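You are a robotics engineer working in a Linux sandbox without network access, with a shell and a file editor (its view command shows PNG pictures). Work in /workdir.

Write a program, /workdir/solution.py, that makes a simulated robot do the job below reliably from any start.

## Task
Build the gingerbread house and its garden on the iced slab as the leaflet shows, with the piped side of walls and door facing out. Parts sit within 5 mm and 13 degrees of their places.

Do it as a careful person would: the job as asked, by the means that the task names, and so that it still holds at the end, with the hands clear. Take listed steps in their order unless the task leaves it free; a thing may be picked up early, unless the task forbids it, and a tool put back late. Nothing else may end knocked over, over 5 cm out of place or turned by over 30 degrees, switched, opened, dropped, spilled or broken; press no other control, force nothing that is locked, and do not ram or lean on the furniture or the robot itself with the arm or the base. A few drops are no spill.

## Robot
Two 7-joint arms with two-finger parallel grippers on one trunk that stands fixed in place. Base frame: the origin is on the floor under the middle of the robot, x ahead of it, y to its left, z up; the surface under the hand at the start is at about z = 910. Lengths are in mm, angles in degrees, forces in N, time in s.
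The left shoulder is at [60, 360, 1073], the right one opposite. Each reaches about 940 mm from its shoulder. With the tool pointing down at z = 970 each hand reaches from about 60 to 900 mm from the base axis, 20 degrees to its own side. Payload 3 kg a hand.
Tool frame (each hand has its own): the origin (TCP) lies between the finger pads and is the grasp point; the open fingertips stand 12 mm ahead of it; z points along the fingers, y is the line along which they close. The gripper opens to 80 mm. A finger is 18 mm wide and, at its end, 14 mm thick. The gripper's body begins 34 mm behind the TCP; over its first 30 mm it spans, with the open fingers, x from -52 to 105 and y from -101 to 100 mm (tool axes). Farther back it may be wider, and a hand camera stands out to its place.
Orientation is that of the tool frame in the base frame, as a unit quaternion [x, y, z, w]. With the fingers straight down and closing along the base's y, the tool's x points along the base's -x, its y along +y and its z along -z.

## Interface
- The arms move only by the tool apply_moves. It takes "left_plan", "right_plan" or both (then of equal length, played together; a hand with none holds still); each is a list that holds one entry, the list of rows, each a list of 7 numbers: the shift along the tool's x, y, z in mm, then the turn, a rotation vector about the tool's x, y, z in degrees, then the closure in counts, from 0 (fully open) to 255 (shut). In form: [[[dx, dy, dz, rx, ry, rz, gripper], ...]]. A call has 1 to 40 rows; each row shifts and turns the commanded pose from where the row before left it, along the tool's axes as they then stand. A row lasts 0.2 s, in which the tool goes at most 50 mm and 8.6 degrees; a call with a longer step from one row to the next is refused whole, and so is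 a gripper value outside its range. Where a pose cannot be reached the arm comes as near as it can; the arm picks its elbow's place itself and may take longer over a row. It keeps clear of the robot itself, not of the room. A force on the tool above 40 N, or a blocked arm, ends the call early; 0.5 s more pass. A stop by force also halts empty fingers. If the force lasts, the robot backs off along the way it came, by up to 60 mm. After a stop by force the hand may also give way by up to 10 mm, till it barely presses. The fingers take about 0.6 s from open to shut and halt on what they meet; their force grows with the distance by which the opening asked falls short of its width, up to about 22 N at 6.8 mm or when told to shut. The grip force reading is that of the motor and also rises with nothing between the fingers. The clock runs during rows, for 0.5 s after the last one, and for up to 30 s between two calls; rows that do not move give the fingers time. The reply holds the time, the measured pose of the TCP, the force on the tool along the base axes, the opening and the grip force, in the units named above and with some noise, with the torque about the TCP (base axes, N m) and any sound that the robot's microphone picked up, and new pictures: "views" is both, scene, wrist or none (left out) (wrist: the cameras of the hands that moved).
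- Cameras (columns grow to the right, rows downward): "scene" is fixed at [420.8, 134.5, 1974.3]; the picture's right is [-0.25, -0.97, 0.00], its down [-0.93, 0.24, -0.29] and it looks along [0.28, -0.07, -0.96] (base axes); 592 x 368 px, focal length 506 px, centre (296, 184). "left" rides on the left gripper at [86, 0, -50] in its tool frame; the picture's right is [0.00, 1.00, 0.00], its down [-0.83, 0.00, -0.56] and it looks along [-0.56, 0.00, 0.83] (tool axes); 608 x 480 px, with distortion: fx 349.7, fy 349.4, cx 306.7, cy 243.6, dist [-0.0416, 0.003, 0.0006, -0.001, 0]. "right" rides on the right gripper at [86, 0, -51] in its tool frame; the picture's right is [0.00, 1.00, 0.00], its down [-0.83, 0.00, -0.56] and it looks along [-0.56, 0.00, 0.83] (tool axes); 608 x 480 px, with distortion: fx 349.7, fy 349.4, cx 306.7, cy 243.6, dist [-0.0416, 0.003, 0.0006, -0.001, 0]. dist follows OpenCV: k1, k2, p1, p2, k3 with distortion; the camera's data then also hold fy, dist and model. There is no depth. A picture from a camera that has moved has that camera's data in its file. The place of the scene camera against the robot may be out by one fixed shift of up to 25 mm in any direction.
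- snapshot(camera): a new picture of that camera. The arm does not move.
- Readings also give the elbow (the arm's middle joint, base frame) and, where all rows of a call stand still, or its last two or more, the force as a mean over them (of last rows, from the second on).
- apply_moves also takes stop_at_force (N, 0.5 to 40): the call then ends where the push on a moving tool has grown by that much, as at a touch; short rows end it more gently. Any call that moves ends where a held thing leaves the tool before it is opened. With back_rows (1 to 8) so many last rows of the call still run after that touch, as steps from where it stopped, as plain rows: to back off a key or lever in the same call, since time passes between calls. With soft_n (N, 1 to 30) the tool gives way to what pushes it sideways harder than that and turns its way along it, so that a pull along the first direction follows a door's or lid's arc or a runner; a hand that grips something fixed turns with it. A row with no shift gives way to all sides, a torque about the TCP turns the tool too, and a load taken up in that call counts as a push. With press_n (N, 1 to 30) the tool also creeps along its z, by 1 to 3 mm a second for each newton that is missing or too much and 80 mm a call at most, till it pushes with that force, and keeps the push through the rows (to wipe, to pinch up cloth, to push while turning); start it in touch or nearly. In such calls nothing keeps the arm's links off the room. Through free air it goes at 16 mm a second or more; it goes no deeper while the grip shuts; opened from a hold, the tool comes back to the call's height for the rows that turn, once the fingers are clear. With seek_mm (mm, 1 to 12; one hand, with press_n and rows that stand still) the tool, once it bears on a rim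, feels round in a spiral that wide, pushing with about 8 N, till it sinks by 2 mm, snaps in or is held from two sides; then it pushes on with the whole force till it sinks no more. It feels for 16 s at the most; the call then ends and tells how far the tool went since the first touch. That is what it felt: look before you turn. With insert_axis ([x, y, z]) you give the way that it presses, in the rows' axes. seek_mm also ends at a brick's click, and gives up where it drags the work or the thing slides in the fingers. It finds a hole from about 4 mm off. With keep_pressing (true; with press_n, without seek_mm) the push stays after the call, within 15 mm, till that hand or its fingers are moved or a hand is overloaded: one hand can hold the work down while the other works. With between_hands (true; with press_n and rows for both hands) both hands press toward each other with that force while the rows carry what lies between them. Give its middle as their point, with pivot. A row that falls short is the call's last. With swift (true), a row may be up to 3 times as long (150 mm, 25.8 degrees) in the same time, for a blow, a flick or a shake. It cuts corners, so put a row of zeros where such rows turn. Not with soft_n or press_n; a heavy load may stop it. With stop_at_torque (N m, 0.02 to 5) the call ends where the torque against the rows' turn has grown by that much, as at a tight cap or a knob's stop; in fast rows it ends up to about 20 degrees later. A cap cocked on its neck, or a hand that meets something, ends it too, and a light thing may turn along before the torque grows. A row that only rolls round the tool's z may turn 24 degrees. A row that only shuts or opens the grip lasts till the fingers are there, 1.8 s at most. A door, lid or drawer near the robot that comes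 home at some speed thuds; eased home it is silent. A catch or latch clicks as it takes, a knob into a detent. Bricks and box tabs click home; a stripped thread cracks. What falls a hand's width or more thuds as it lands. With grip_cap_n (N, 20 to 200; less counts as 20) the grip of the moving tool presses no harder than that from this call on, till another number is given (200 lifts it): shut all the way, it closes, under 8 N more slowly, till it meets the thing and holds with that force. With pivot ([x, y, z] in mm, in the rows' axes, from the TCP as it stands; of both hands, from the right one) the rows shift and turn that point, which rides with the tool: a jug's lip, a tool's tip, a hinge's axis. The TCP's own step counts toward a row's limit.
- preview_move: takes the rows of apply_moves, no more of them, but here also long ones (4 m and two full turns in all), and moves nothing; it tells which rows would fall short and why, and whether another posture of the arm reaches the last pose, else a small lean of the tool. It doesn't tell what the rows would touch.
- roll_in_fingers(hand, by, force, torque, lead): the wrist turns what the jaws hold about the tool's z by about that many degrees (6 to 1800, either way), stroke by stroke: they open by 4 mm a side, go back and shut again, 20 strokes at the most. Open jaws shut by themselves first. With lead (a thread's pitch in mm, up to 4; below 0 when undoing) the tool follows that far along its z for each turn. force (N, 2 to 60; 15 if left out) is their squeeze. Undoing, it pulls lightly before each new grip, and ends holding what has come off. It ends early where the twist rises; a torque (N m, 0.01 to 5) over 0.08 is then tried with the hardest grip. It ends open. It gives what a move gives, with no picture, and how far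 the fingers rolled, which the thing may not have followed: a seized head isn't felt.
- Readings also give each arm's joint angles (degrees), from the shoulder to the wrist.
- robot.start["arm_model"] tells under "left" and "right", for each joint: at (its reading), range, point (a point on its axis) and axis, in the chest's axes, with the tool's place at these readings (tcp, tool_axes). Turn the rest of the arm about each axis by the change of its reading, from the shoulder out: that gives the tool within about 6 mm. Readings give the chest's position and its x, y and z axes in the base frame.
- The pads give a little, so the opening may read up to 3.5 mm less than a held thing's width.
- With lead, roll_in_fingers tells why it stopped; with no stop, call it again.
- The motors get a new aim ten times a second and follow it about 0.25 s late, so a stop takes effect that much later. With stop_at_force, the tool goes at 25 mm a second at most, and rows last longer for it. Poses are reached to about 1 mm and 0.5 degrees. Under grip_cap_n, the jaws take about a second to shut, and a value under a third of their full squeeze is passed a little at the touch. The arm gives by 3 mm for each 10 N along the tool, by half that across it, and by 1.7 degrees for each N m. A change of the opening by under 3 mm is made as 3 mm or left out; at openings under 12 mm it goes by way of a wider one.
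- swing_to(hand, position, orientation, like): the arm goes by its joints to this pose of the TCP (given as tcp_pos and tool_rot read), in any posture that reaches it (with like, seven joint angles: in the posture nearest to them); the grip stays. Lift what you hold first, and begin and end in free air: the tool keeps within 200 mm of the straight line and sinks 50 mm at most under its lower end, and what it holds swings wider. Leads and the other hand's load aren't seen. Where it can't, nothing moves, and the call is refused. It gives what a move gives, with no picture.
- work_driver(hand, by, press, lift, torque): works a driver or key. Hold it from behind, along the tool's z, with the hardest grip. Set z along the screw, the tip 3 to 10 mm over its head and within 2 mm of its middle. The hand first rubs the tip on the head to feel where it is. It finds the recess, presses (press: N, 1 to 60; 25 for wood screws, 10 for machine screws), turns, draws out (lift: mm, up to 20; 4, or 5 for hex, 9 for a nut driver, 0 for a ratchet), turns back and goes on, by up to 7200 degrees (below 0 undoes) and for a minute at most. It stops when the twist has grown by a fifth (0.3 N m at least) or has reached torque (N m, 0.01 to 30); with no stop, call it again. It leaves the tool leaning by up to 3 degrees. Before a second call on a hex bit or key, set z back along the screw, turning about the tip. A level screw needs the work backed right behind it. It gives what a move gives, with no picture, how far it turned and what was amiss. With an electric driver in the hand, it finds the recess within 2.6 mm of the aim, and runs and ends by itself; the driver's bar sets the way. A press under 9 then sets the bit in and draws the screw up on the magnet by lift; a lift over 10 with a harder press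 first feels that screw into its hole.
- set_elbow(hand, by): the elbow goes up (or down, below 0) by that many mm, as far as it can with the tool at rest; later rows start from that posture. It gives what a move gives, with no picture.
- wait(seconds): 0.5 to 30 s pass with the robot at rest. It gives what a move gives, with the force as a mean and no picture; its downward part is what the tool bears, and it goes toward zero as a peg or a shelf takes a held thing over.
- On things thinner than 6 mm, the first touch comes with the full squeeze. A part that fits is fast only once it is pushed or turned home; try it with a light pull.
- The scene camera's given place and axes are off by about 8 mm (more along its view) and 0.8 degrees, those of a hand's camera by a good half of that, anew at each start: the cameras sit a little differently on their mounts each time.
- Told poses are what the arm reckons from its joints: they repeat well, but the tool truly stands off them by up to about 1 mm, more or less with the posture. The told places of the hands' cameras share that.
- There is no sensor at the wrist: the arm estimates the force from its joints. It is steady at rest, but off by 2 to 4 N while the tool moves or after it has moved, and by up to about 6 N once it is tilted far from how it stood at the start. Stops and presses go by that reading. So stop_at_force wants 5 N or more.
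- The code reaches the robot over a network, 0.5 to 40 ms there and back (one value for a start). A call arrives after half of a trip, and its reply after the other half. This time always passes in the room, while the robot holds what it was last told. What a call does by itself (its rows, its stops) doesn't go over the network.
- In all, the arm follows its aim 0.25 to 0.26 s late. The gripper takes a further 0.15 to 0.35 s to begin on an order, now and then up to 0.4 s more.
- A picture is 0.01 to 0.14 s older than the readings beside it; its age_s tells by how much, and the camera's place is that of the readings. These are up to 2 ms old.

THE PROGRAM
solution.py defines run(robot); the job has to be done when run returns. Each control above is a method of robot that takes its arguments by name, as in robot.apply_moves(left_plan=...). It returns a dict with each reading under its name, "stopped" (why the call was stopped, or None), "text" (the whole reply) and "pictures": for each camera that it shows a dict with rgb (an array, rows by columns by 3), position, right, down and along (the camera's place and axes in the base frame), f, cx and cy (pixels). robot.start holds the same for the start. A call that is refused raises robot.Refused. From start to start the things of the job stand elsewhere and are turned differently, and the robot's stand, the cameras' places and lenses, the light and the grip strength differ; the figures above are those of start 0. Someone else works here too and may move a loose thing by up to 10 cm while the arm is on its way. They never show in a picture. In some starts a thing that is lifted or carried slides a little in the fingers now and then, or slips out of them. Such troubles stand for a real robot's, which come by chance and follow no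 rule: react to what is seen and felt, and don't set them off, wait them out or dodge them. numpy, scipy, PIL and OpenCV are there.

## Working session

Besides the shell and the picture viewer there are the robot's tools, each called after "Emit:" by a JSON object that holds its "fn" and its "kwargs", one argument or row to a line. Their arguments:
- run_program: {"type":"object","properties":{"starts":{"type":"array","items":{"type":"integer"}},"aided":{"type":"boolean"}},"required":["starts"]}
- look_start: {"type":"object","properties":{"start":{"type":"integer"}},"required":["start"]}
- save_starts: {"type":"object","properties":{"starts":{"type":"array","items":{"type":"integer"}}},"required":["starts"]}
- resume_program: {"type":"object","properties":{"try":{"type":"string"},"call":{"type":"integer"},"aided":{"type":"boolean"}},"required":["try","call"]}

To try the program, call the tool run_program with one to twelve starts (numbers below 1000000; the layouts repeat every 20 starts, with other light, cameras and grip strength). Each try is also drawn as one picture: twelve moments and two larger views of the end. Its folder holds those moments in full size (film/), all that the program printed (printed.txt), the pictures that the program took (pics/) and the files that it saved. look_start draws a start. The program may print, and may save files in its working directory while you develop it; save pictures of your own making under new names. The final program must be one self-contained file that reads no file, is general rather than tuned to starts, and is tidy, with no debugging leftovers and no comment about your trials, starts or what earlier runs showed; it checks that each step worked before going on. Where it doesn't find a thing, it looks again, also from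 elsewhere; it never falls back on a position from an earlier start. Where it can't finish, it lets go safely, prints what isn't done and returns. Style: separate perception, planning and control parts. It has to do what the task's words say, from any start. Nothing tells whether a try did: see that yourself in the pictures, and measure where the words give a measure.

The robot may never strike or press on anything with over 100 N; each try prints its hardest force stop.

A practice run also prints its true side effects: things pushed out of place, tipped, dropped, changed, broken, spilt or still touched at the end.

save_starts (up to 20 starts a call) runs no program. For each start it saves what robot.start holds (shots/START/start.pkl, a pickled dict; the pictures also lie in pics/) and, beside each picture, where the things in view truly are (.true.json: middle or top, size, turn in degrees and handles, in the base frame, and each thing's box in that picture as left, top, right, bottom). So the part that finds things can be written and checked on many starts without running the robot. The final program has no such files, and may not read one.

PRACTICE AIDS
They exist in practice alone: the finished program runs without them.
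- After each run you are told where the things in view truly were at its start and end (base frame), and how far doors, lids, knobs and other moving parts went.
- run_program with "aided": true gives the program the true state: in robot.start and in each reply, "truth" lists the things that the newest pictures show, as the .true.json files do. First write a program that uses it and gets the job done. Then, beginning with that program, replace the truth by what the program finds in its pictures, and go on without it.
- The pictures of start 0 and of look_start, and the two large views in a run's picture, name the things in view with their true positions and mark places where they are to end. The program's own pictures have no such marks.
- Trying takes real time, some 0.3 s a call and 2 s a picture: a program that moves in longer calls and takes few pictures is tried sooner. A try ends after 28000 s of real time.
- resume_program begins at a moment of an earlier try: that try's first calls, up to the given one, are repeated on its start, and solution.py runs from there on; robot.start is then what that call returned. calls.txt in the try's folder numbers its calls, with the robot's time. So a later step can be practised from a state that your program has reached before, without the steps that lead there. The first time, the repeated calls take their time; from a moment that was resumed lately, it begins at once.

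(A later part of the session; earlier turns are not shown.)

```bash
cd /workdir; cat src/d_planning.py
```

```text
# --------------------------------------------------------------------------------------------
# Planning: reach, clearance, routes, viewpoints and grasps
# --------------------------------------------------------------------------------------------

DOWN = turn(y=180)
STANDOFF = 60.0
FULL_REACH = 712.0
UPPER_ARM, FOREARM, WRIST_OFFSET, WRIST_TO_TCP = 326.6, 392.8, 88.0, 207.0
HAND_BALLS = np.array([(0, y, -70, 45) for y in (-68, -23, 23, 68)]
                      + [(88, 0, -70, 32), (0, 0, -15, 45), (0, 0, -140, 55), (0, 0, -215, 62)], float)
UNDERSIDE = unit(box((-1, 0, 1), (-1, 0, 1), (-1,)))


class Posture:
    """How an arm stands, elbow up, for each of a stack of tool poses."""

    def __init__(self, shoulder, poses):
        self.poses = poses = np.reshape(poses, (-1, 4, 4))
        axis = poses[:, :3, 2]
        forearm = unit(poses[:, :3, 3] - WRIST_TO_TCP * axis - shoulder)
        for _ in range(4):
            outwards = unit(forearm - axis * dot(forearm, axis))
            wrist = poses[:, :3, 3] - WRIST_TO_TCP * axis - WRIST_OFFSET * outwards
            along, span = unit(wrist - shoulder), np.linalg.norm(wrist - shoulder, axis=1, keepdims=True)
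            above, length = unit(UP - along * along[:, 2:]), np.clip(span, 200, UPPER_ARM + FOREARM - 1)
            ahead = (UPPER_ARM ** 2 - FOREARM ** 2 + length ** 2) / (2 * length)
            rise = np.sqrt(UPPER_ARM ** 2 - ahead ** 2)
            slope = np.arctan2(rise, length - ahead) + np.radians(12.1)
            forearm = along * np.cos(slope) - above * np.sin(slope)
        elbow = shoulder + ahead * along + rise * above
        self.reach, self.bend = span[:, 0], angle_between(forearm, axis)
        self.swivel = angle_between(np.cross(forearm, axis), np.cross(above, along))
        roll = np.degrees(np.arctan2(dot(outwards, poses[:, :3, 1]), -dot(outwards, poses[:, :3, 0])))[:, 0]
        self.roll = (225 - np.sign(shoulder[1]) * roll) % 360 - 225
        self.links = np.stack([elbow + (wrist - elbow) * share for share in np.linspace(0, 1, 6)], 1)

    @property
    def strain(self):
        """Zero for an easy pose, growing towards the joints' ends, and infinite beyond them."""
        shares = np.array([(self.reach - 680) / (FULL_REACH - 680), (400 - self.reach) / 100, (40 - self.bend) / 32,
                           (self.bend - 140) / 25, (self.swivel - 60) / 50, (np.abs(self.roll + 45) - 120) / 35])
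        return np.where(shares.max(0) > 1, np.inf, 2 * (np.maximum(shares, 0) ** 2).sum(0))

    @property
    def underside(self):
        return np.concatenate([self.links[:, k, None] + 70 * UNDERSIDE for k in (3, 4, 5)], 1)

    def balls(self):
        """Centres and radii of balls that cover the arm."""
        centres = np.concatenate([self.links, apply(self.poses, HAND_BALLS[:, :3])], 1)
        return centres, np.r_[np.full(self.links.shape[1], 75), HAND_BALLS[:, 3]]

    def room_from(self, other):
        """For each pose, the distance to the nearest part of another arm's postures."""
        (mine, radii), (theirs, _) = self.balls(), other.balls()
        distances = np.linalg.norm(mine[:, None, :, None] - theirs[None, :, None], axis=-1)
        return (distances - radii[:, None] - radii).min((1, 2, 3))

    def forearm_room(self, other):
        """For each pose, the forearm's distance from another arm in its pose of the same index."""
        theirs, radii = other.balls()
        return (np.linalg.norm(self.links[:, :, None] - theirs[:, None], axis=-1) - 75 - radii).min((1, 2))


class HeightMap:
    """The heights that a travelling hand has to stay above: the things' tops with a margin."""

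    CELL, CORNER, SIZE = 4.0, np.array([0.0, -900.0]), (350, 450)

    def __init__(self, things, margin, lowest):
        tops = np.full(self.SIZE, -np.inf, np.float32)
        for thing in things:
            points = apply(thing.pose, thing.shape.cloud)
            np.maximum.at(tops, self.cells(points), points[:, 2])
        width = 2 * round(margin / self.CELL) + 1
        grown = cv2.dilate(tops, cv2.getStructuringElement(cv2.MORPH_ELLIPSE, (width, width)))
        self.heights = np.maximum(grown + margin, lowest)

    def cells(self, points):
        cells = np.clip(((points[..., :2] - self.CORNER) / self.CELL).astype(int), 0, np.subtract(self.SIZE, 1))
        return cells[..., 0], cells[..., 1]

    def lift(self, posture, points):
        """How far each pose has to rise for the arm, and points that ride on the tool, to be clear."""
        points = np.concatenate([apply(posture.poses, points), posture.underside], 1)
        return np.maximum((self.heights[self.cells(points)] - points[..., 2]).max(1), 0)


def hand_points(gap):
    cloud = hand_shape(10 * int(np.ceil(gap / 10))).cloud
    return cloud[cloud[:, 2] > -112]


def stride(a, b):
    """The length of a move, with a degree counted as five millimetres."""
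    step = untwist(inverse(a) @ b)
    return max(np.linalg.norm(step[:3]), 5 * np.linalg.norm(step[3:]))


def blend(a, b, share):
    return a @ twist(share * untwist(inverse(a) @ b))


def glide(shoulder, start, end):
    """Close poses from start to end in a straight line, rolling the way that the wrist can follow."""
    tilt = aligning(start[:3, 2], end[:3, 2])
    roll = untwist(inverse(tilt @ start) @ end)[5]
    paths = []
    for way in (roll, roll - np.copysign(360, roll)):
        shares = np.linspace(0, 1, int(max(stride(start, end), 5 * abs(way)) / 12) + 2)
        paths.append(np.array([placed_at(start[:3, 3] + share * (end - start)[:3, 3],
                                         twist(share * untwist(tilt)) @ start @ turn(z=share * way)) for share in shares]))
    return min(paths, key=lambda path: np.abs(np.diff(Posture(shoulder, path).roll)).max() > 180)


def eased(shoulder, path):
    """The path with the tool leaning outwards wherever the arm would not reach otherwise."""
    path = path.copy()
    for _ in range(40):
        for k in np.nonzero(Posture(shoulder, path).reach > FULL_REACH + 1)[0]:
            axis = unit(np.cross(path[k, :3, 3] - shoulder, UP))
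            path[k] = about(path[k, :3, 3], turn(*axis)) @ path[k]
    return path


def route(shoulder, start, end, points, heights):
    """A path that rises as far as needed, crosses over all that is in the way, and comes down."""
    path = glide(shoulder, start, end)
    for _ in range(3):
        levels = path[:, 2, 3] + heights.lift(Posture(shoulder, eased(shoulder, path)), points)
        path[:, 2, 3] = np.minimum(np.maximum.accumulate(levels), np.maximum.accumulate(levels[::-1])[::-1])
        steps = np.arange(len(path))
        path[:, 2, 3] = (path[:, 2, 3] - 12 * np.abs(steps[:, None] - steps)).max(1)
    rise, descent = glide(shoulder, start, path[0]), glide(shoulder, path[-1], end)
    return np.concatenate([[start], eased(shoulder, np.concatenate([rise[1:-1], path, descent[1:-1]])), [end]])


class Viewpoints:
    """The poses from which an arm's camera can look at a point, clear of the scene and the other arm."""

    def __init__(self, shoulder, point, distances, heights, other=None):
        grid = np.array(list(itertools.product(range(-180, 180, 15), range(25, 100, 10), distances, (0, -14, 14))))
        azimuth, depression = np.radians(grid[:, :2].T)
        sights = np.c_[np.cos(depression) * np.cos(azimuth), np.cos(depression) * np.sin(azimuth), -np.sin(depression)]
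        eyes = point - grid[:, 2:3] * sights
        poses = np.tile(np.eye(4), (len(grid), 1, 1))
        poses[:, :3, :3] = Rotation.from_euler("ZY", np.c_[grid[:, 0], 124 + grid[:, 1] + grid[:, 3]], True).as_matrix()
        poses[:, :3, 3] = eyes - poses[:, :3, :3] @ CAMERA_IN_TOOL[:3, 3]
        costs = Posture(shoulder, poses).strain + np.abs(grid[:, 3]) / 20
        keep = np.nonzero(np.isfinite(costs))[0]
        posture = Posture(shoulder, poses[keep])
        free = heights.lift(posture, hand_points(80)[::3]) <= 0
        keep = keep[free if other is None else free & (posture.room_from(other) > 35)]
        self.point, self.poses, self.eyes, self.costs = point, poses[keep], eyes[keep], costs[keep]

    def nearest(self, azimuth, depression):
        """The pose that looks most nearly in the given direction."""
        wish = apply(turn(z=azimuth) @ turn(y=depression), (1, 0, 0))
        askew = (np.degrees(np.arctan2(-self.poses[:, 0, 1], self.poses[:, 1, 1])) - azimuth + 180) % 360 - 180
        return self.poses[np.argmin(self.costs + angle_between(self.point - self.eyes, wish) / 6 + np.abs(askew) / 30)]

    def best_for(self, sights, start):
        """The pose whose pictures tell most about a thing's pose.

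        Each sight gives the thing at one of its stations, the other things, and another eye that sees it there.
        """
        known = [np.diag(np.array([5, 5, 5, 8, 8, 8]) ** -2.0) + information(*sight) for sight in sights]
        costs = self.costs + np.array([stride(start, pose) for pose in self.poses]) / 500
        lever = np.r_[1, 1, 1, np.full(3, np.radians(sights[0][0].shape.radius))] ** 2
        tried = []
        for k in np.argsort(costs):
            if len(tried) < 30 and all(np.linalg.norm(self.eyes[k] - self.eyes[j]) > 70 for _, j in tried):
                doubts = [np.diag(inverse(before + information(thing, others, self.eyes[k]))) @ lever
                          for before, (thing, others, _) in zip(known, sights)]
                tried.append((3 * np.log(doubts).mean() + costs[k], k))
        return self.poses[min(tried)[1]]


def information(thing, others, eye):
    """The normal matrix that a picture from eye would add to the fit of a thing's pose."""
    total = np.zeros((6, 6))
    for colour in thing.colours:
        local, across = outline(thing, colour, others, eye)
        pull = across / dot(across, across)
        slopes = np.c_[pull, np.radians(np.cross(local - thing.shape.middle, pull))]
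        total += slopes.T @ slopes
    return total


class Surroundings:
    """The things near some poses of a part, for exact checks of a hand's clearance."""

    def __init__(self, world, part, poses):
        things, middles, backdrop = world.scene(part), apply(poses, [part.shape.middle]), world.backdrop
        near = [thing for thing in things if np.linalg.norm(thing.middle - middles, axis=-1).min() < thing.shape.radius + 170]
        self.trays = [(inverse(thing.pose), thing.shape) for thing in near if not isinstance(thing, Part)]
        self.edges, self.points = (
            np.vstack([np.zeros((0, 3))] + [apply(thing.pose, thing.shape.cloud if of_parts else thing.shape.edges[0])
                                            for thing in near if isinstance(thing, Part) == of_parts])
            for of_parts in (False, True))
        self.backdrop, self.heights = backdrop, HeightMap(things, 10, TABLE + 20)

    def room(self, pose, gap):
        """The hand's distance from the surroundings, up to 8 mm; that from table and trays counts double."""
        corners = apply(pose, hand_shape(gap).corners)
        low = corners[corners[:, 2] < TABLE + 32]
        room = 2 * min([corners[:, 2].min() - TABLE]
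                       + [shape.distance(apply(back, low)).min() for back, shape in self.trays if len(low)])
        if room > 1:
            room = min(room, hand_room(pose, gap, self.points))
        return min(room, 2 * hand_room(pose, gap, self.edges)) if room > 1 else room

    def hindrance(self, shoulder, tools):
        """For each tool pose, the cost of the arm's strain and of its nearness to the scene and the leaflet."""
        posture = Posture(shoulder, tools)
        corners = apply(inverse(self.backdrop.pose) @ tools, hand_shape(40).corners)
        depths = -self.backdrop.shape.distance(corners.reshape(-1, 3)).reshape(len(tools), -1).min(1)
        costs = np.maximum(posture.strain, Posture(shoulder, shift(z=20) @ tools).strain) + np.maximum(depths, 0) / 10
        return np.where(self.heights.lift(posture, np.zeros((0, 3))) > 0, np.inf, costs)


def hand_room(pose, gap, points):
    """The hand's distance from points, counted up to 8 mm."""
    local = pose[:3, :3].T @ (points - pose[:3, 3]).T
    x, y, z = np.abs(local[0]), np.abs(local[1]), local[2]
    near = ((z < -26) & (((x < 31) & (y < 110)) | ((y < 27) & (x < 115)))) | ((z < 20) & (x < 19) & (y < gap / 2 + 34))
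    return hand_shape(gap).distance(local.T[near]).min(initial=8.0) if near.any() else 8.0


@dataclass
class Hold:
    """An arm's grip on a part at some pose, and the opening with which the fingers come or go."""
    cost: float
    arm: object
    grip: Grip
    part: np.ndarray
    gap: int

    @property
    def tool(self):
        return self.part @ self.grip.pose


class Station:
    """One end of a part's way: the poses that it may have there, each with a cost.

    Where it is picked up, it may be lying otherwise till the fingers shut.
    """

    def __init__(self, world, part, poses, costs, lying=None):
        self.part, self.poses, self.costs, self.lying = part, poses, costs, lying
        self.around = Surroundings(world, part, poses)

    @functools.cache
    def arm_costs(self, arm, grip):
        across = np.maximum(-self.poses[:, 1, 3] * np.sign(arm.shoulder[1]), 0) / 100
        return self.around.hindrance(arm.shoulder, self.poses @ grip.pose) + self.costs + across

    def best_hold(self, arm, grip, limit):
        """The hold with this arm and grip that is easiest and has most room, if one costs less than limit."""
        best, costs = None, self.arm_costs(arm, grip)
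        for k in np.argsort(costs):
            if not costs[k] < limit:
                break
            tool = self.poses[k] @ grip.pose
            own_points = apply(self.poses[k] if self.lying is None else self.lying, self.part.shape.cloud)
            shut_room = self.around.room(tool, round(grip.width))
            for play in (9, 6, 3.5):
                gap, cost = min(80, round(grip.width + 2 * play)), costs[k] + (9 - play) / 6
                needed = max(6 / (max(limit - cost, 0) + 1), 1)
                room = min(shut_room, 2 * hand_room(tool, gap, own_points)) if cost < limit and shut_room > needed else 0
                for step in (0, 15, 35, STANDOFF):
                    for way in (tool @ shift(z=-step), shift(z=step) @ tool)[:1 + bool(step)]:
                        room = min(room, self.around.room(way, gap)) if room > needed else room
                if room > needed:
                    limit = cost + max(6 / room - 1, 0)
                    best = Hold(limit, arm, grip, self.poses[k], gap)
        return best


def source_of(world, part):
    """Where a part is picked up. A lying rod swings into line as the fingers shut."""
    poses = level(part) @ part.kind.symmetries
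    swings = (0, -12, 12, -24, 24) if part.kind is WAFERS else (0,)
    return Station(world, part, np.concatenate([about(part.middle, turn(z=swing)) @ poses for swing in swings]),
                   np.repeat(np.abs(swings) / 4, len(poses)), part.pose)


def plan_transfer(arms, source, target, limit=24.0):
    """The holds, at pick and put, with which one hand most easily takes a part from a source to a target."""
    options = [(grip.cost + source.arm_costs(arm, grip).min() + target.arm_costs(arm, grip).min(), arm, grip)
               for arm, grip in itertools.product(arms, source.part.kind.grips)]
    best = None
    for bound, arm, grip in sorted(options, key=lambda option: option[0]):
        if bound >= limit:
            break
        pick = source.best_hold(arm, grip, limit - grip.cost - target.arm_costs(arm, grip).min())
        put = pick and target.best_hold(arm, grip, limit - grip.cost - pick.cost)
        if put:
            best, limit = [pick, put], grip.cost + pick.cost + put.cost - 0.3
    return best


@functools.cache
def room_between_hands(giving, taking):
    """How near two hands on one part come to each other while one arrives and the other leaves."""
    points, other = hand_points(giving.width + 18)[::3], hand_shape(min(80, round(taking.width + 18)))
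    return min(other.distance(apply(inverse(taking.pose @ shift(z=-come)) @ giving.pose @ shift(z=-go), points)).min()
               for come, go in ((0, 0), (30, 0), (STANDOFF, 0), (0, 30), (0, STANDOFF)))


def meeting(part, pick, put, spot, heights):
    """The cost and the part's pose for passing it from one hand to the other above a spot."""
    poses = ANY_TURNS @ shift(*-part.shape.middle)
    poses[:, :3, 3] += spot
    slants = np.array([angle_between((poses @ hold.grip.pose)[:, :3, 2], -UP) for hold in (pick, put)])
    poses, costs = poses[slants.max(0) < 110], ((slants / 60) ** 2).sum(0)[slants.max(0) < 110]
    if not len(poses):
        return np.inf, None
    poses[:, 2, 3] += np.max([heights.lift(Posture(hold.arm.shoulder, poses @ hold.grip.pose), hand_shape(80).corners)
                              for hold in (pick, put)], 0)
    for back in (0, 2 * STANDOFF):
        giver, taker = (Posture(hold.arm.shoulder, poses @ hold.grip.pose @ shift(z=-back)) for hold in (pick, put))
        room = np.minimum(giver.forearm_room(taker), taker.forearm_room(giver))
        costs = costs + (giver.strain + taker.strain) / 2 + np.maximum(60 - room, 0) / 10
    return costs.min(), poses[costs.argmin()]


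def plan_handover(arms, source, target, spot, heights, limit=36.0):
    """The holds with which one hand picks a part up and gives it above a spot, and the other takes and puts it."""
    picks, puts = ([hold for arm, grip in itertools.product(arms, source.part.kind.grips)
                    for hold in [station.best_hold(arm, grip, 16)] if hold] for station in (source, target))
    pairs = [(pick.grip.cost + pick.cost + 2 * (put.grip.cost + put.cost), pick, put)
             for pick, put in itertools.product(picks, puts) if pick.arm is not put.arm]
    best = None
    for bound, pick, put in sorted(pairs, key=lambda pair: pair[0])[:600]:
        room = room_between_hands(pick.grip, put.grip) if bound < limit else 0
        if room > 5 and bound + 40 / room < limit:
            cost, pose = meeting(source.part, pick, put, spot, heights)
            if bound + 40 / room + cost < limit:
                give, take = (Hold(cost, hold.arm, hold.grip, pose, min(80, round(hold.grip.width + 18))) for hold in (pick, put))
                best, limit = [pick, give, take, put], bound + 40 / room + cost - 0.5
    return best


def level(part):
    """A part's pose; a round one is turned about its own axis so that its y axis lies level."""
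    return part.pose @ turn(z=heading(part.pose[2, :2])) if part.kind.round else part.pose


def seat_of(world, part):
    """Where a part may be let go in or just over its seat."""
    seats, lifts = world.slab.pose @ part.seat @ part.kind.symmetries, (0, 2, 4, 6)
    return Station(world, part, np.concatenate([shift(z=lift) @ seats for lift in lifts]), np.repeat(lifts, len(seats)))


def settled(part, pose, trays):
    """A part's pose after it has sunk straight onto the tray or the table under its middle."""
    above = np.r_[apply(pose, part.shape.middle)[:2], TABLE + 100]
    surface = max(above[2] - cast(trays, above, above - UP[None])[0][0], TABLE)
    return shift(z=surface - apply(pose, part.shape.corners)[:, 2].min()) @ pose


def clearance(part, pose, things):
    """The least distance of a part at a pose from things, leaving out what it merely rests on."""
    points = apply(shift(z=3) @ pose, part.shape.cloud)
    return min((thing.shape.distance(apply(inverse(thing.pose), points)).min() for thing in things
                if np.linalg.norm(thing.middle - points[0]) < thing.shape.radius + 2 * part.shape.radius + 15), default=15)


def in_slabs_way(world, points):
    """Whether any of the points lies on the slab or where it may be drawn to."""
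    points = apply(inverse(world.slab.pose), points)[..., :2]
    return ((points > (-330, -170)) & (points < (120, 170))).all(-1).any()


def parking_for(world, part, rest, beside_slab=False):
    """Where a part may be let go lying in a given way: on a free spot of the board or near the table's front.

    A gumdrop may lean a little, since it then drops onto its foot.
    """
    others = [thing for thing in world.scene(part) if thing is not world.board]
    points = np.vstack([apply(thing.pose, thing.shape.cloud) for thing in others])
    zones = [apply(world.board.pose, box(range(-88, -57, 10), range(25, 160, 10), (0,)))] * int(part.shape.radius < 60)
    zones += [box((430,), range(y, y + 200, 20), (TABLE,)) for y in ((-320, 140) if beside_slab else (-200, 20))]
    leans = (0, 10, 20, 30) if part.kind in GUMDROP_KINDS.values() else (0,)
    goals, costs = [], []
    for spots in zones:
        spot = max(spots, key=lambda spot: np.linalg.norm((points - spot)[:, :2], axis=1).min())
        for yaw, lean in itertools.product(range(0, 360, 15), leans):
            goal = placed_at(spot, turn(z=yaw) @ turn(y=-lean) @ rest) @ shift(*-part.shape.middle)
            goals.append(shift(z=1) @ settled(part, goal, [world.board]))
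            in_the_way = beside_slab and in_slabs_way(world, apply(goal, part.shape.corners))
            costs.append((lean / 15) ** 2 + max(12 - clearance(part, goals[-1], others), 0)
                         + max(3 - clearance(part, goals[-1], [world.board]), 0) * 5 + 100 * in_the_way)
    return Station(world, part, np.array(goals), np.array(costs))


def ease_of_taking(arms, world, part, pose):
    """A measure of how many good holds there would be on a part at a pose."""
    source = Station(world, part, pose @ part.kind.symmetries[::1 + 5 * part.kind.round], 0, pose)
    holds = filter(None, (source.best_hold(arm, grip, 10) for arm, grip in itertools.product(arms, part.kind.grips)))
    return np.log(0.01 + sum(1 / (1 + hold.cost) for hold in holds))


def plan_drag(arms, world, part):
    """The arm, tool pose and level move with which shut fingertips, bearing on a part, drag it into the open."""
    others, cloud, options = world.scene(part), apply(part.pose, part.shape.cloud), []
    least, span = min(clearance(part, part.pose, others), 2) - 1, np.linalg.norm(part.middle - world.slab.middle)
    for way, length in itertools.product(spins(12)[:, :3, 0], (30, 60, 100, 150)):
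        end = settled(part, shift(*length * way) @ level(part), [world.slab, world.rack, world.board])
        passed = [shift(*step * way) @ part.pose for step in range(5, length, 10)]
        inwards = np.linalg.norm(apply(end, part.shape.middle) - world.slab.middle) < max(span + 10, 280)
        if inwards and all(clearance(part, pose, others) > least for pose in [end, *passed]):
            options.append((length / 100 - ease_of_taking(arms, world, part, end), length * way))
    spots = (part.middle + box(*[np.array([0, -0.4, 0.4]) * part.shape.radius] * 2, (0,)))[:, :2]
    under = [cloud[np.linalg.norm(cloud[:, :2] - spot, axis=1) < 5] for spot in spots]
    tops = [np.r_[points[:, :2].mean(0), points[:, 2].max()] for points in under if len(points) > 3]
    tools = np.array([shift(*top) @ spin @ lean @ tip_towards(lean, -UP) for top in tops
                      for lean in (turn(y=180), turn(y=200), turn(y=160), turn(y=220)) for spin in spins(12)])
    for _, move in sorted(options, key=lambda option: option[0]):
        around = Surroundings(world, part, np.array([part.pose, shift(*move) @ part.pose]))
        costs = np.array([around.hindrance(arm.shoulder, tools) + around.hindrance(arm.shoulder, shift(*move) @ tools)
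                          for arm in arms]) + np.arange(len(tools)) / 50
        for a, t in zip(*np.unravel_index(np.argsort(costs, None), costs.shape)):
            steps = [*np.linspace(0, 1, 6)[:, None] * move, 30 * UP, 60 * UP, move + 30 * UP]
            if costs[a, t] < 20 and all(around.room(shift(*step) @ tools[t], 0) > 3 for step in steps):
                return arms[a], tools[t], move
    return None


def footprint_room(tray, others, move):
    """The least distance from other things that a tray keeps while it slides by a level move."""
    points = np.vstack([apply(thing.pose, thing.shape.cloud) for thing in others])
    points = apply(inverse(tray.pose), points[points[:, 2] < TABLE + 25])
    low, high = tray.shape.corners.min(0)[:2], tray.shape.corners.max(0)[:2]
    steps = np.linspace(0, 1, 12)[:, None, None] * (move @ tray.pose[:3, :3])[:2]
    return np.maximum(low - points[:, :2] + steps, points[:, :2] - steps - high).max(2).min()


def plan_draw(tray, shoulder, point, reach, others):
    """The shortest slide of a tray, clear of other things, that brings a point on it within reach of a shoulder."""
    moves = box(range(0, -241, -8), range(-48, 49, 8), (0,))
    excess = np.linalg.norm((apply(tray.pose, point) + moves - shoulder)[:, :2], axis=1) - reach
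    costs = np.linalg.norm(moves * [1, 1.5, 1], axis=1) + 20 * np.maximum(excess, 0)
    wanted = min(footprint_room(tray, others, np.zeros(3)), 8)
    return moves[min(np.argsort(costs)[:100],
                     key=lambda k: costs[k] + 15 * max(wanted - footprint_room(tray, others, moves[k]), 0))]
```

```bash
cd /workdir; cat src/e_control.py
```

```text
# --------------------------------------------------------------------------------------------
# Control: the arms
# --------------------------------------------------------------------------------------------

HOVER = 20.0
GRIP_FORCE, FIRM = 20.0, 0.5
EASY_JOINTS = [0, -35, 0, 140, 0, 75, 0]


class Setback(Exception):
    """A step did not work; the message says what was seen or felt."""


def paced(path, speed):
    """The poses, one for each row, that follow a path at up to speed mm a row, gently at both ends."""
    marks = np.r_[0, np.cumsum([stride(a, b) for a, b in itertools.pairwise(path)])]
    poses, done = [], 0.0
    while done < marks[-1] - 0.01:
        done = min(done + min(speed, 7 + 0.7 * done, 4 + 0.4 * (marks[-1] - done)), marks[-1])
        k = np.searchsorted(marks, done)
        poses.append(blend(path[k - 1], path[k], (done - marks[k - 1]) / (marks[k] - marks[k - 1])))
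    return poses


class Arm:
    """One arm with its hand and camera."""

    def __init__(self, rig, side):
        self.rig, self.side, self.camera, self.closure = rig, side, Camera(), 0
        start = rig.robot.start
        self.shoulder = np.add(start["chest position"], start["arm_model"][side]["point"][0])
        self.rest = shift(390, np.sign(self.shoulder[1]) * 500, TABLE + 260) @ DOWN
        self.hand = Thing("hand", hand_shape(80))
        self.read(start)

    @property
    def pose(self):
        return self.hand.pose

    @property
    def posture(self):
        return Posture(self.shoulder, self.pose)

    def read(self, reply):
        self.gap, self.force = reply[f"{self.side}_finger_gap"], np.array(reply[f"{self.side}_wrist_force"])
        self.squeeze, self.joints = reply[f"{self.side}_finger_force"], np.array(reply[f"{self.side}_joint angles"])
        pose = shift(*reply[f"{self.side}_tcp_pos"])
        pose[:3, :3] = Rotation.from_quat(reply[f"{self.side}_tool_rot"]).as_matrix()
        self.hand.pose, self.hand.shape = pose, hand_shape(round(self.gap))

    def play(self, poses, **options):
        """Plays one row for each pose, counted from where the tool is. Returns why it stopped early, or None."""
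        stopped, last = None, self.pose
        while poses and not stopped:
            chunk, poses = poses[:40], poses[40:]
            rows = [[*map(float, untwist(inverse(a) @ b)), self.closure] for a, b in itertools.pairwise([last, *chunk])]
            reply, last = self.rig.call("apply_moves", **{f"{self.side}_plan": [rows]}, **options), chunk[-1]
            stopped = reply["stopped"] or ("out of reach" if "out of reach" in reply["text"] else None)
        return stopped

    def follow(self, path, speed):
        """Follows a path through free air to its end."""
        stopped = self.play(paced([self.pose, *path], speed) + [path[-1]])
        if not stopped and stride(self.pose, path[-1]) > 5:
            stopped = self.play(paced([self.pose, path[-1]], speed) + [path[-1]])
        if stopped or stride(self.pose, path[-1]) > 8:
            raise Setback(f"the {self.side} arm did not arrive ({stopped or 'it fell short'})")

    def feel_way(self, pose, speed=3.0, force=8.0):
        """Goes slowly straight to a pose, unless it meets something. Returns how far it stays short."""
        self.play(paced([self.pose, pose], speed) + [pose], stop_at_force=force)
        return np.linalg.norm((pose - self.pose)[:3, 3])

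    def settle(self, pose, point, tolerance=0.25):
        """Takes a pose so exactly that a point in the tool frame is within tolerance, sideways."""
        self.follow([pose], 6)
        for _ in range(4):
            error = apply(pose, point) - apply(self.pose, point)
            if np.linalg.norm(error[:2]) < tolerance:
                break
            self.follow([shift(*0.8 * error[:2]) @ self.pose], 6)

    def back_off(self):
        """Draws the fingers straight back from what lies between them."""
        self.follow([self.pose @ shift(z=-STANDOFF)], 10)

    def press(self, pose, force=17.0):
        """Goes down towards a pose till the fingertips touch, and then bears on what they touch."""
        self.feel_way(pose, 3, 6)
        for _ in range(8):
            if self.force[2] > force:
                return
            self.play([shift(z=-np.clip((force - self.force[2]) / 3, 1, 3)) @ self.pose] * 3)
        raise Setback("the fingertips find nothing to bear on")

    def set_opening(self, gap):
        """Takes the fingers to a width, or as far as what lies between them allows, and waits till they rest."""
        self.closure = round(255 * (1 - gap / 80))
        for _ in range(5):
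            before = self.gap
            if not self.play([self.pose], grip_cap_n=GRIP_FORCE) and (abs(self.gap - before) < 0.4 or self.gap > 79):
                return

    def holds(self, width, least=0.2):
        """Whether the fingers bear on something of about this width with at least a given force."""
        forces = []
        while len(forces) < 4 and sum(forces) < 4:
            self.play([self.pose])
            forces.append(self.squeeze)
        return np.mean(forces) > least and -4.5 < self.gap - width < 2.5


class Rig:
    """Both arms, kept out of each other's way."""

    def __init__(self, robot, world):
        self.robot, self.world = robot, world
        self.arms = self.left, self.right = Arm(self, "left"), Arm(self, "right")
        self.lowest = TABLE + 150

    def call(self, control, **arguments):
        """Uses one of the robot's controls and takes in the readings."""
        try:
            reply = getattr(self.robot, control)(**arguments)
        except self.robot.Refused as refusal:
            raise Setback(f"the robot refused: {refusal}") from refusal
        for arm in self.arms:
            arm.read(reply)
        return reply

    def other(self, arm):
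        return self.right if arm is self.left else self.left

    def idle_arms(self):
        return [arm for arm in self.arms if not self.world.load(arm.hand)]

    def nearer_arm(self, point):
        return min(self.idle_arms(), key=lambda arm: np.linalg.norm(point - arm.shoulder))

    def heights(self, margin):
        world = self.world
        things = [thing for thing in [*world.scene(), world.backdrop]
                  if thing.known and thing.carrier not in (self.left.hand, self.right.hand)]
        return HeightMap(things, margin, self.lowest)

    def bulk(self, arm):
        """Points in the tool frame that cover the hand and what it holds."""
        load = [apply(part.local, part.shape.cloud) for part in self.world.load(arm.hand)]
        return np.vstack([hand_points(min(arm.gap, 80)), *load])

    def path_to(self, arm, target):
        return route(arm.shoulder, arm.pose, target, self.bulk(arm), self.heights(22 if arm in self.idle_arms() else 14))

    def travel(self, arm, target):
        """Takes the hand, and what it holds, over everything to a pose; an idle arm in its way gives way."""
        if stride(arm.pose, target) < 1:
            return
        if target is not arm.rest and arm in self.idle_arms() and abs(arm.joints[2]) > 45:
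            self.raise_elbow(arm)
        path, other = self.path_to(arm, target), self.other(arm)
        speed = 24 if self.world.load(arm.hand) else 40
        if target is not arm.rest:
            self.make_way(arm, path)
        try:
            arm.follow(path, speed)
        except Setback:
            if target is arm.rest or other not in self.idle_arms() or stride(other.pose, other.rest) < 10:
                raise
            self.withdraw(other)
            arm.follow(self.path_to(arm, target), speed)

    def stand_by(self, arm):
        """Takes a hand with its load to its own side, near the table's front."""
        pose = placed_at((450, np.sign(arm.shoulder[1]) * 200, TABLE + 100), DOWN)
        self.travel(arm, shift(z=self.heights(14).lift(Posture(arm.shoulder, pose), self.bulk(arm))[0]) @ pose)

    def raise_elbow(self, arm):
        """Brings an arm whose elbow has wandered to the side back to its usual posture, at its place of rest."""
        with contextlib.suppress(Setback):
            self.withdraw(arm)
        self.call("swing_to", hand=arm.side, position=arm.rest[:3, 3].tolist(), like=EASY_JOINTS,
                  orientation=Rotation.from_matrix(arm.rest[:3, :3]).as_quat().tolist())

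    def make_way(self, arm, poses):
        other = self.other(arm)
        if other in self.idle_arms() and Posture(arm.shoulder, poses).room_from(other.posture).min() < 25:
            self.withdraw(other)

    def withdraw(self, arm):
        self.travel(arm, arm.rest)

    def shot(self, arm, picture=None):
        """A new picture of an arm's camera, or a given one, with the hands as they stand."""
        picture = picture or self.robot.snapshot(camera=arm.side)["pictures"][arm.side]
        return Shot(picture, arm.camera, [Thing("hand", each.hand.shape, pose=each.pose) for each in self.arms])

    def viewpoints(self, arm, point, distances, avoided=None):
        """Where an arm can look at a point from, clear of the given poses of the other arm."""
        other = self.other(arm)
        if avoided is None:
            avoided = other.rest if other in self.idle_arms() else other.pose
        views = Viewpoints(arm.shoulder, point, distances, self.heights(22), Posture(other.shoulder, avoided))
        if not len(views.poses):
            raise Setback(f"the {arm.side} camera cannot get a view")
        return views

    def look_from(self, arm, pose):
        self.travel(arm, pose)
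        if arm.closure:
            arm.set_opening(80)
        return self.shot(arm)

    def look_at(self, arm, point, distance, azimuth, depression):
        """A picture of a point from about the given side, counted from the way that the arm points."""
        views = self.viewpoints(arm, point, (distance, 1.25 * distance))
        return self.look_from(arm, views.nearest(heading(point - arm.shoulder) + azimuth, depression))
```

```bash
cd /workdir; cat src/f_finding.py
```

```text
# --------------------------------------------------------------------------------------------
# Perception with the arms: finding things and measuring where they are
# --------------------------------------------------------------------------------------------

LIKELY, SURE = 0.6, 0.75


def yaws(limit, step, around=0.0):
    return [turn(z=around + angle) for angle in np.arange(-limit, limit + 0.1, step)]


def resting_height(shape, orientation):
    """How high the middle of a shape lies above the surface that it rests on."""
    return -apply(orientation, shape.corners - shape.middle)[:, 2].min()


def different_looking(turns, kind, tolerance):
    """Those of the orientations in which a sort of part does not look as in an earlier one."""
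    kept = np.zeros((0, 4, 4))
    for orientation in turns:
        if (np.abs(orientation @ kind.symmetries - kept[:, None])[..., :3].max((2, 3)) > tolerance).all():
            kept = np.concatenate([kept, [orientation]])
    return kept


@functools.cache
def lying_turns(kind):
    """For each way that a part can lie, its orientations at all headings."""
    step = 7.5 if kind.shape.radius > 50 else 15 if kind.shape.radius > 20 else 30
    return [(rest, different_looking(spins(round(360 / step)) @ rest, kind, 0.05)) for rest in kind.rests]


def confusions(kind):
    """The moves after which a sort of part looks much the same: turned over, or one band farther along."""
    if kind in (STICKS, WAFERS):
        return [shift(z=-11), shift(z=11)]
    flips = different_looking([turn(), turn(x=180), turn(y=180), turn(z=180)], kind, 0.05)[1:]
    return [about(kind.shape.middle, flip) for flip in flips]


def distinct(candidates):
    """Of scored poses, best first, those that do not lie where a better one does."""
    kept = []
    for score, pose in candidates:
        if all(np.linalg.norm((pose - other)[:2, 3]) > 70 for _, other in kept):
            kept.append((score, pose))
    return kept


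def misfit(part, pose):
    """How far a part is from a pose, in mm and degrees, allowing for its symmetries."""
    errors = inverse(pose) @ part.pose @ part.kind.symmetries
    angles = np.degrees(Rotation.from_matrix(errors[:, :3, :3]).magnitude())
    error, middle = errors[angles.argmin()], part.shape.middle
    angle = angle_between(error[:3, 2], UP) if part.kind.round else angles.min()
    return np.linalg.norm(apply(error, middle) - middle), angle


def seated(part, slab):
    distance, angle = misfit(part, slab.pose @ part.seat)
    return distance < 3.5 and angle < 9


class Finder:
    """Keeps the world's poses up to date from the hand cameras."""

    TILES = box((480, 700, 920), range(-550, 551, 220), (0,))

    def __init__(self, rig):
        self.rig, self.world = rig, rig.world

    def survey(self):
        """Calibrates both cameras on the slab and finds the trays and all loose parts."""
        rig, world = self.rig, self.world
        first = [rig.shot(arm, rig.robot.start["pictures"][arm.side]) for arm in rig.arms]
        self.find_slab(first)
        world.backdrop.pose = world.slab.pose
        shots = self.calibrate(rig.left, first[0]) + self.calibrate(rig.right, first[1])
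        fit([Unknown(world.slab, [3, 3, 0, 0, 0, 1], world.slab.pose)], shots, [world.slab], (2.5, 2), calibrate=True)
        rack_shots = self.find_tray(world.rack, rig.left, apply(world.slab.pose, (-60, 330, 0)))
        self.tell_gables_apart(rack_shots)
        shots += first + rack_shots + self.find_tray(world.board, rig.right, apply(world.slab.pose, (-60, -300, 0)))
        for part in world.parts:
            found = [] if part.known else self.candidates(part, shots, self.TILES, 115)
            if found and found[0][0] > 0.7:
                part.pose = found[0][1]
        rig.lowest = TABLE + 50

    def find_slab(self, shots):
        """Finds the slab's pattern of slots in the given pictures, or else in new ones."""
        slab, height = self.world.slab, TABLE + SLAB_HEIGHT / 2
        guess = slab.middle if slab.known else np.array([700.0, 0.0, height])
        others = [thing for thing in self.world.scene(slab) if thing.carrier is not slab]
        lookouts = itertools.product(((0, 0, 0), (0, 200, 0), (0, -200, 0), (-150, 0, 0)), self.rig.idle_arms())
        for step, arm in [(None, None), *lookouts]:
            if arm:
                shots = [self.rig.look_at(arm, guess + step, 380, 0, 65)]
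            centre = np.r_[guess[:2], height]
            slab.pose = sweep(SLAB, "dark", Clues(shots, others), centre, yaws(40, 2), 240, cell=2.5)[0][1]
            if fit([Unknown(slab, [20, 20, 0, 0, 0, 5], slab.pose)], shots, self.world.scene(), (10, 6, 4, 3)) > 0.4:
                return
        raise Setback("the slab is not to be seen")

    def follow_slab(self, shots):
        """Updates the slab's pose from pictures that show it. Returns how far it has moved."""
        slab = self.world.slab
        before = slab.pose
        if fit([Unknown(slab, [3, 3, 0, 0, 0, 1.5], before)], shots, self.world.scene(), (6, 3, 2)) < 0.6:
            self.find_slab(shots)
        return stride(before, slab.pose)

    def calibrate(self, arm, first):
        """Learns how a camera sits on its hand from views all round the slab, and its white from the icing."""
        slab = self.world.slab
        for _ in range(3):
            middle = apply(slab.pose, (-42, 0, 0))
            shots = [self.rig.look_at(arm, middle, 290, *side) for side in ((-90, 62), (0, 38), (0, 80), (90, 62))]
            unknown = Unknown(slab, [10, 10, 0, 0, 0, 3], slab.pose)
            fit([unknown], [first, *shots], [slab], (12, 8, 4, 2.5, 2), calibrate=True)
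            if all(match.matched >= 0.6 * match.expected for match in unknown.matches):
                break
            first, arm.camera.mount.value = shots[-1], np.zeros(6)
            self.find_slab([first])
        else:
            raise Setback(f"the {arm.side} camera's pictures of the slab do not agree")
        icing = apply(slab.pose, box(range(-160, 80, 10), range(-125, 130, 10), (0,)))
        white = np.median(np.vstack([sample(shot.rgb, pixels[None, shot.shows(pixels)])[0]
                                     for shot in shots for pixels in [shot.project(icing)]]), 0)
        arm.camera.gains = np.float32(white.mean() / white)
        return shots

    def find_tray(self, tray, arm, guess):
        """Finds the rack or the board with the parts that it holds. Returns the pictures."""
        world = self.world
        parts = world.load(tray) if tray.known else [p for p in world.parts if p.tray is tray and p.home is not None]
        places = [part.local if tray.known else part.home for part in parts]
        pieces = [(colour, apply(place, corners)) for part, place in zip(parts, places) for colour, corners in part.shape.pieces]
        laden = Thing(tray.name, Shape(tray.shape.pieces + pieces), ("wood", "brown", "green"))
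        others = [thing for thing in world.scene(tray) if thing.carrier is not tray]
        centre, shots = np.r_[guess[:2], TABLE + resting_height(tray.shape, turn())], []
        for azimuth in (0, -50, 50, 0):
            shots.append(self.rig.look_at(arm, centre, 330, azimuth, 70))
            laden.pose = sweep(tray.shape, "wood", Clues(shots[-1:], others), centre, yaws(36, 3), 180, cell=3, rim=15)[0][1]
            centre = apply(laden.pose, tray.shape.middle)
            shots.append(self.rig.look_at(arm, centre, 300, azimuth + 40 * np.sign(arm.shoulder[1]), 55))
            if fit([Unknown(laden, [10, 10, 0, 0, 0, 4])], shots[-2:], others, (14, 8, 4, 3)) > 0.4:
                tray.pose = laden.pose
                for part, place in zip(parts, places):
                    part.carrier, part.local = tray, place
                return shots
        raise Setback(f"the {tray.name} is not to be seen")

    def refind(self, tray, arm):
        """Updates the pose of the slab, the rack or the board."""
        if tray is self.world.slab:
            self.follow_slab([self.rig.look_at(arm, tray.middle, 300, 0, 65)])
        else:
            self.find_tray(tray, arm, tray.middle)

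    def tell_gables_apart(self, shots):
        plain, starred = self.world.parts[:2]
        piping = [np.mean([sample(shot.cue("piping"), shot.project(apply(gable.pose, STAR))[None]) for shot in shots[-2:]])
                  for gable in (plain, starred)]
        if piping[0] > piping[1] + 0.15:
            plain.local, starred.local = starred.local, plain.local

    def candidates(self, part, shots, centres, radius):
        """Scored poses of a part, lying in any way near the centres, best first."""
        clues, found = Clues(shots, self.world.scene(part)), []
        for centre, (rest, turns) in itertools.product(centres, lying_turns(part.kind)):
            middle = np.r_[centre[:2], TABLE + resting_height(part.shape, rest) + 10]
            found += sweep(part.shape, part.colours[0], clues, middle, turns, radius, (-10, -4, 2, 8))[:3]
        return sorted(found, key=lambda result: -result[0])

    def tumbled(self, part, shots, centre):
        """The likeliest poses of a part near a centre, where it may lean on something in any way."""
        clues, colour, found = Clues(shots, self.world.scene(part)), part.colours[0], []
        turns = different_looking(ANY_TURNS, part.kind, 0.15)
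        for _, pose in sweep(part.shape, colour, clues, centre, turns, 45, range(-20, 41, 10), cell=2.5)[:15]:
            nearby = [turn(*step) @ pose for step in box(*[(-8, 0, 8)] * 3)]
            found.append(sweep(part.shape, colour, clues, apply(pose, part.shape.middle), nearby, 9, range(-8, 9, 4))[0])
        return [pose for _, pose in sorted(found, key=lambda result: -result[0])[:8]]

    def tried(self, part, shots, guess):
        part.pose = guess
        unknown = Unknown(part, [6, 6, 4, 4, 4, 8])
        fit([unknown], shots, self.world.scene(), (10, 6, 3, 2))
        return unknown

    def recognise(self, part, shots, guesses):
        """Fits guessed poses, and those that look much like the best. Returns the support of the one it takes."""
        best = max((self.tried(part, shots, guess) for guess in guesses), key=lambda unknown: unknown.merit)
        for _ in range(3):
            rival = max((self.tried(part, shots, best.pose @ move) for move in confusions(part.kind)),
                        key=lambda unknown: unknown.merit)
            if rival.merit < best.merit + 5:
                break
            best = rival
        part.pose = best.pose
        return best.support

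    def inspect(self, part):
        """Looks closely at the place where a part is thought to be. Returns the pictures, if it is there."""
        thought, point, arm = part.pose, part.middle, self.rig.nearer_arm(part.middle)
        shots = [self.rig.look_at(arm, point, 190, *side) for side in ((-40, 55), (40, 55))]
        support = self.recognise(part, shots, [thought]) if part.carrier else 0
        if support > SURE or (support > LIKELY and stride(thought, part.pose) < 12):
            return shots
        shots.append(self.rig.look_at(arm, point, 190, 0, 85))
        lying = self.candidates(part, shots, [point], 50)
        guesses = [thought @ turn(y=lean) for lean in (0, -11, 11)] + [pose for _, pose in lying[:7]]
        support = self.recognise(part, shots, guesses)
        if support <= SURE and lying[0][0] > 0.5:
            guesses = self.tumbled(part, shots, apply(lying[0][1], part.shape.middle))
            support = self.recognise(part, shots, [part.pose, *guesses])
        if support > LIKELY:
            if np.linalg.norm(part.middle - point) > 15:
                part.put_on(None)
            return shots
        part.pose = thought
        return None

    def locate(self, part):
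        """Finds out exactly where a part is, searching if need be. Returns the pictures that show it."""
        carrier = part.carrier
        shots = part.known and self.inspect(part)
        if not shots and carrier:
            self.refind(carrier, self.rig.nearer_arm(carrier.middle))
            shots = self.inspect(part)
        return shots or self.search(part)

    def search(self, part):
        """Looks over the table for a part, beginning where it was last."""
        start = (part if part.known else part.tray).middle
        spots = [np.r_[start[:2], TABLE + 15], *sorted(box((560, 800), (-420, -140, 140, 420), (TABLE + 15,)),
                                                     key=lambda spot: np.linalg.norm(spot - start))]
        for spot in spots:
            part.forget()
            arm = self.rig.nearer_arm(spot)
            shots = [self.rig.look_at(arm, spot, 320, *side) for side in ((-45, 60), (0, 80), (45, 60))]
            for score, pose in distinct(self.candidates(part, shots, spot + box((-90, 90), (-90, 90), (0,)), 95))[:2]:
                part.pose = pose
                found = score > 0.5 and self.inspect(part)
                if found:
                    return found
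        part.forget()
        raise Setback("it is nowhere to be seen")

    def confirm(self, part, shots, shot):
        """Refines a part's pose with one more picture, which must still show it there."""
        unknown = Unknown(part, [3, 3, 3, 3, 3, 5])
        fit([unknown], [*shots, shot], self.world.scene(), (5, 3, 2))
        latest = [match for match in unknown.matches if match.shot is shot]
        if sum(match.matched for match in latest) < 0.4 * sum(match.expected for match in latest):
            raise Setback("it is no longer where it was")

    def measure(self, part, grip, holder, watcher, doubt):
        """Measures a held part against the slab, with the holder's camera and the other one.

        The pads leave it free only to slide and turn between them, by about doubt mm and degrees;
        a larger slide is believed only if it explains much more. Returns whether the part was seen.
        """
        shots, slab, scene = [self.rig.shot(watcher), self.rig.shot(holder)], self.world.slab, self.world.scene()
        before = twist(untwist(part.local @ grip.pose) * [1, 0, 1, 0, 1, 0]) @ inverse(grip.pose)
        slab_before, best = slab.pose, None
        for x, z, angle in [(0, 0, 0), *box((0, -8, 8), (0, 8), (0, -15, 15))]:
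            part.local, slab.pose = twist([x, 0, z, 0, angle, 0]) @ before, slab_before
            if best:
                doubt = 3.0
                fit([Unknown(part, [8, 0, 8, 0, 15, 0], holder.pose)], shots[:1], scene, (12, 8, 4))
            held = Unknown(part, [doubt, 0.5, doubt, 0.6, 1.5 * doubt, 0.6], holder.pose)
            ground = Unknown(slab, [1, 1, 0, 0, 0, 0.3], slab.pose)
            support = fit([held, ground], shots, scene, (8, 4, 2.5, 2))
            if not best or (support > LIKELY and held.matched > 1.15 * best[0].matched + 8):
                best = held, ground
            if best[0].support > SURE or best[0].expected - best[0].matched < 15:
                break
        held, ground = best
        if ground.refuted:
            part.local, slab.pose = before, slab_before
            raise Setback("the slab is no longer where it was")
        part.pose, slab.pose = held.pose, ground.pose
        return not held.refuted

    def in_place(self, part, shots):
        """Whether pictures agree with a part sitting in its place on the slab."""
        slab = self.world.slab
        unknown = Unknown(part, [2, 2, 2, 4, 4, 4])
        part.put_on(None)
        fit([unknown, Unknown(slab, [1, 1, 0, 0, 0, 0.3], slab.pose)], shots, self.world.scene(), (6, 4, 2.5, 2))
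        part.put_on(slab)
        return not unknown.refuted and seated(part, slab)
```

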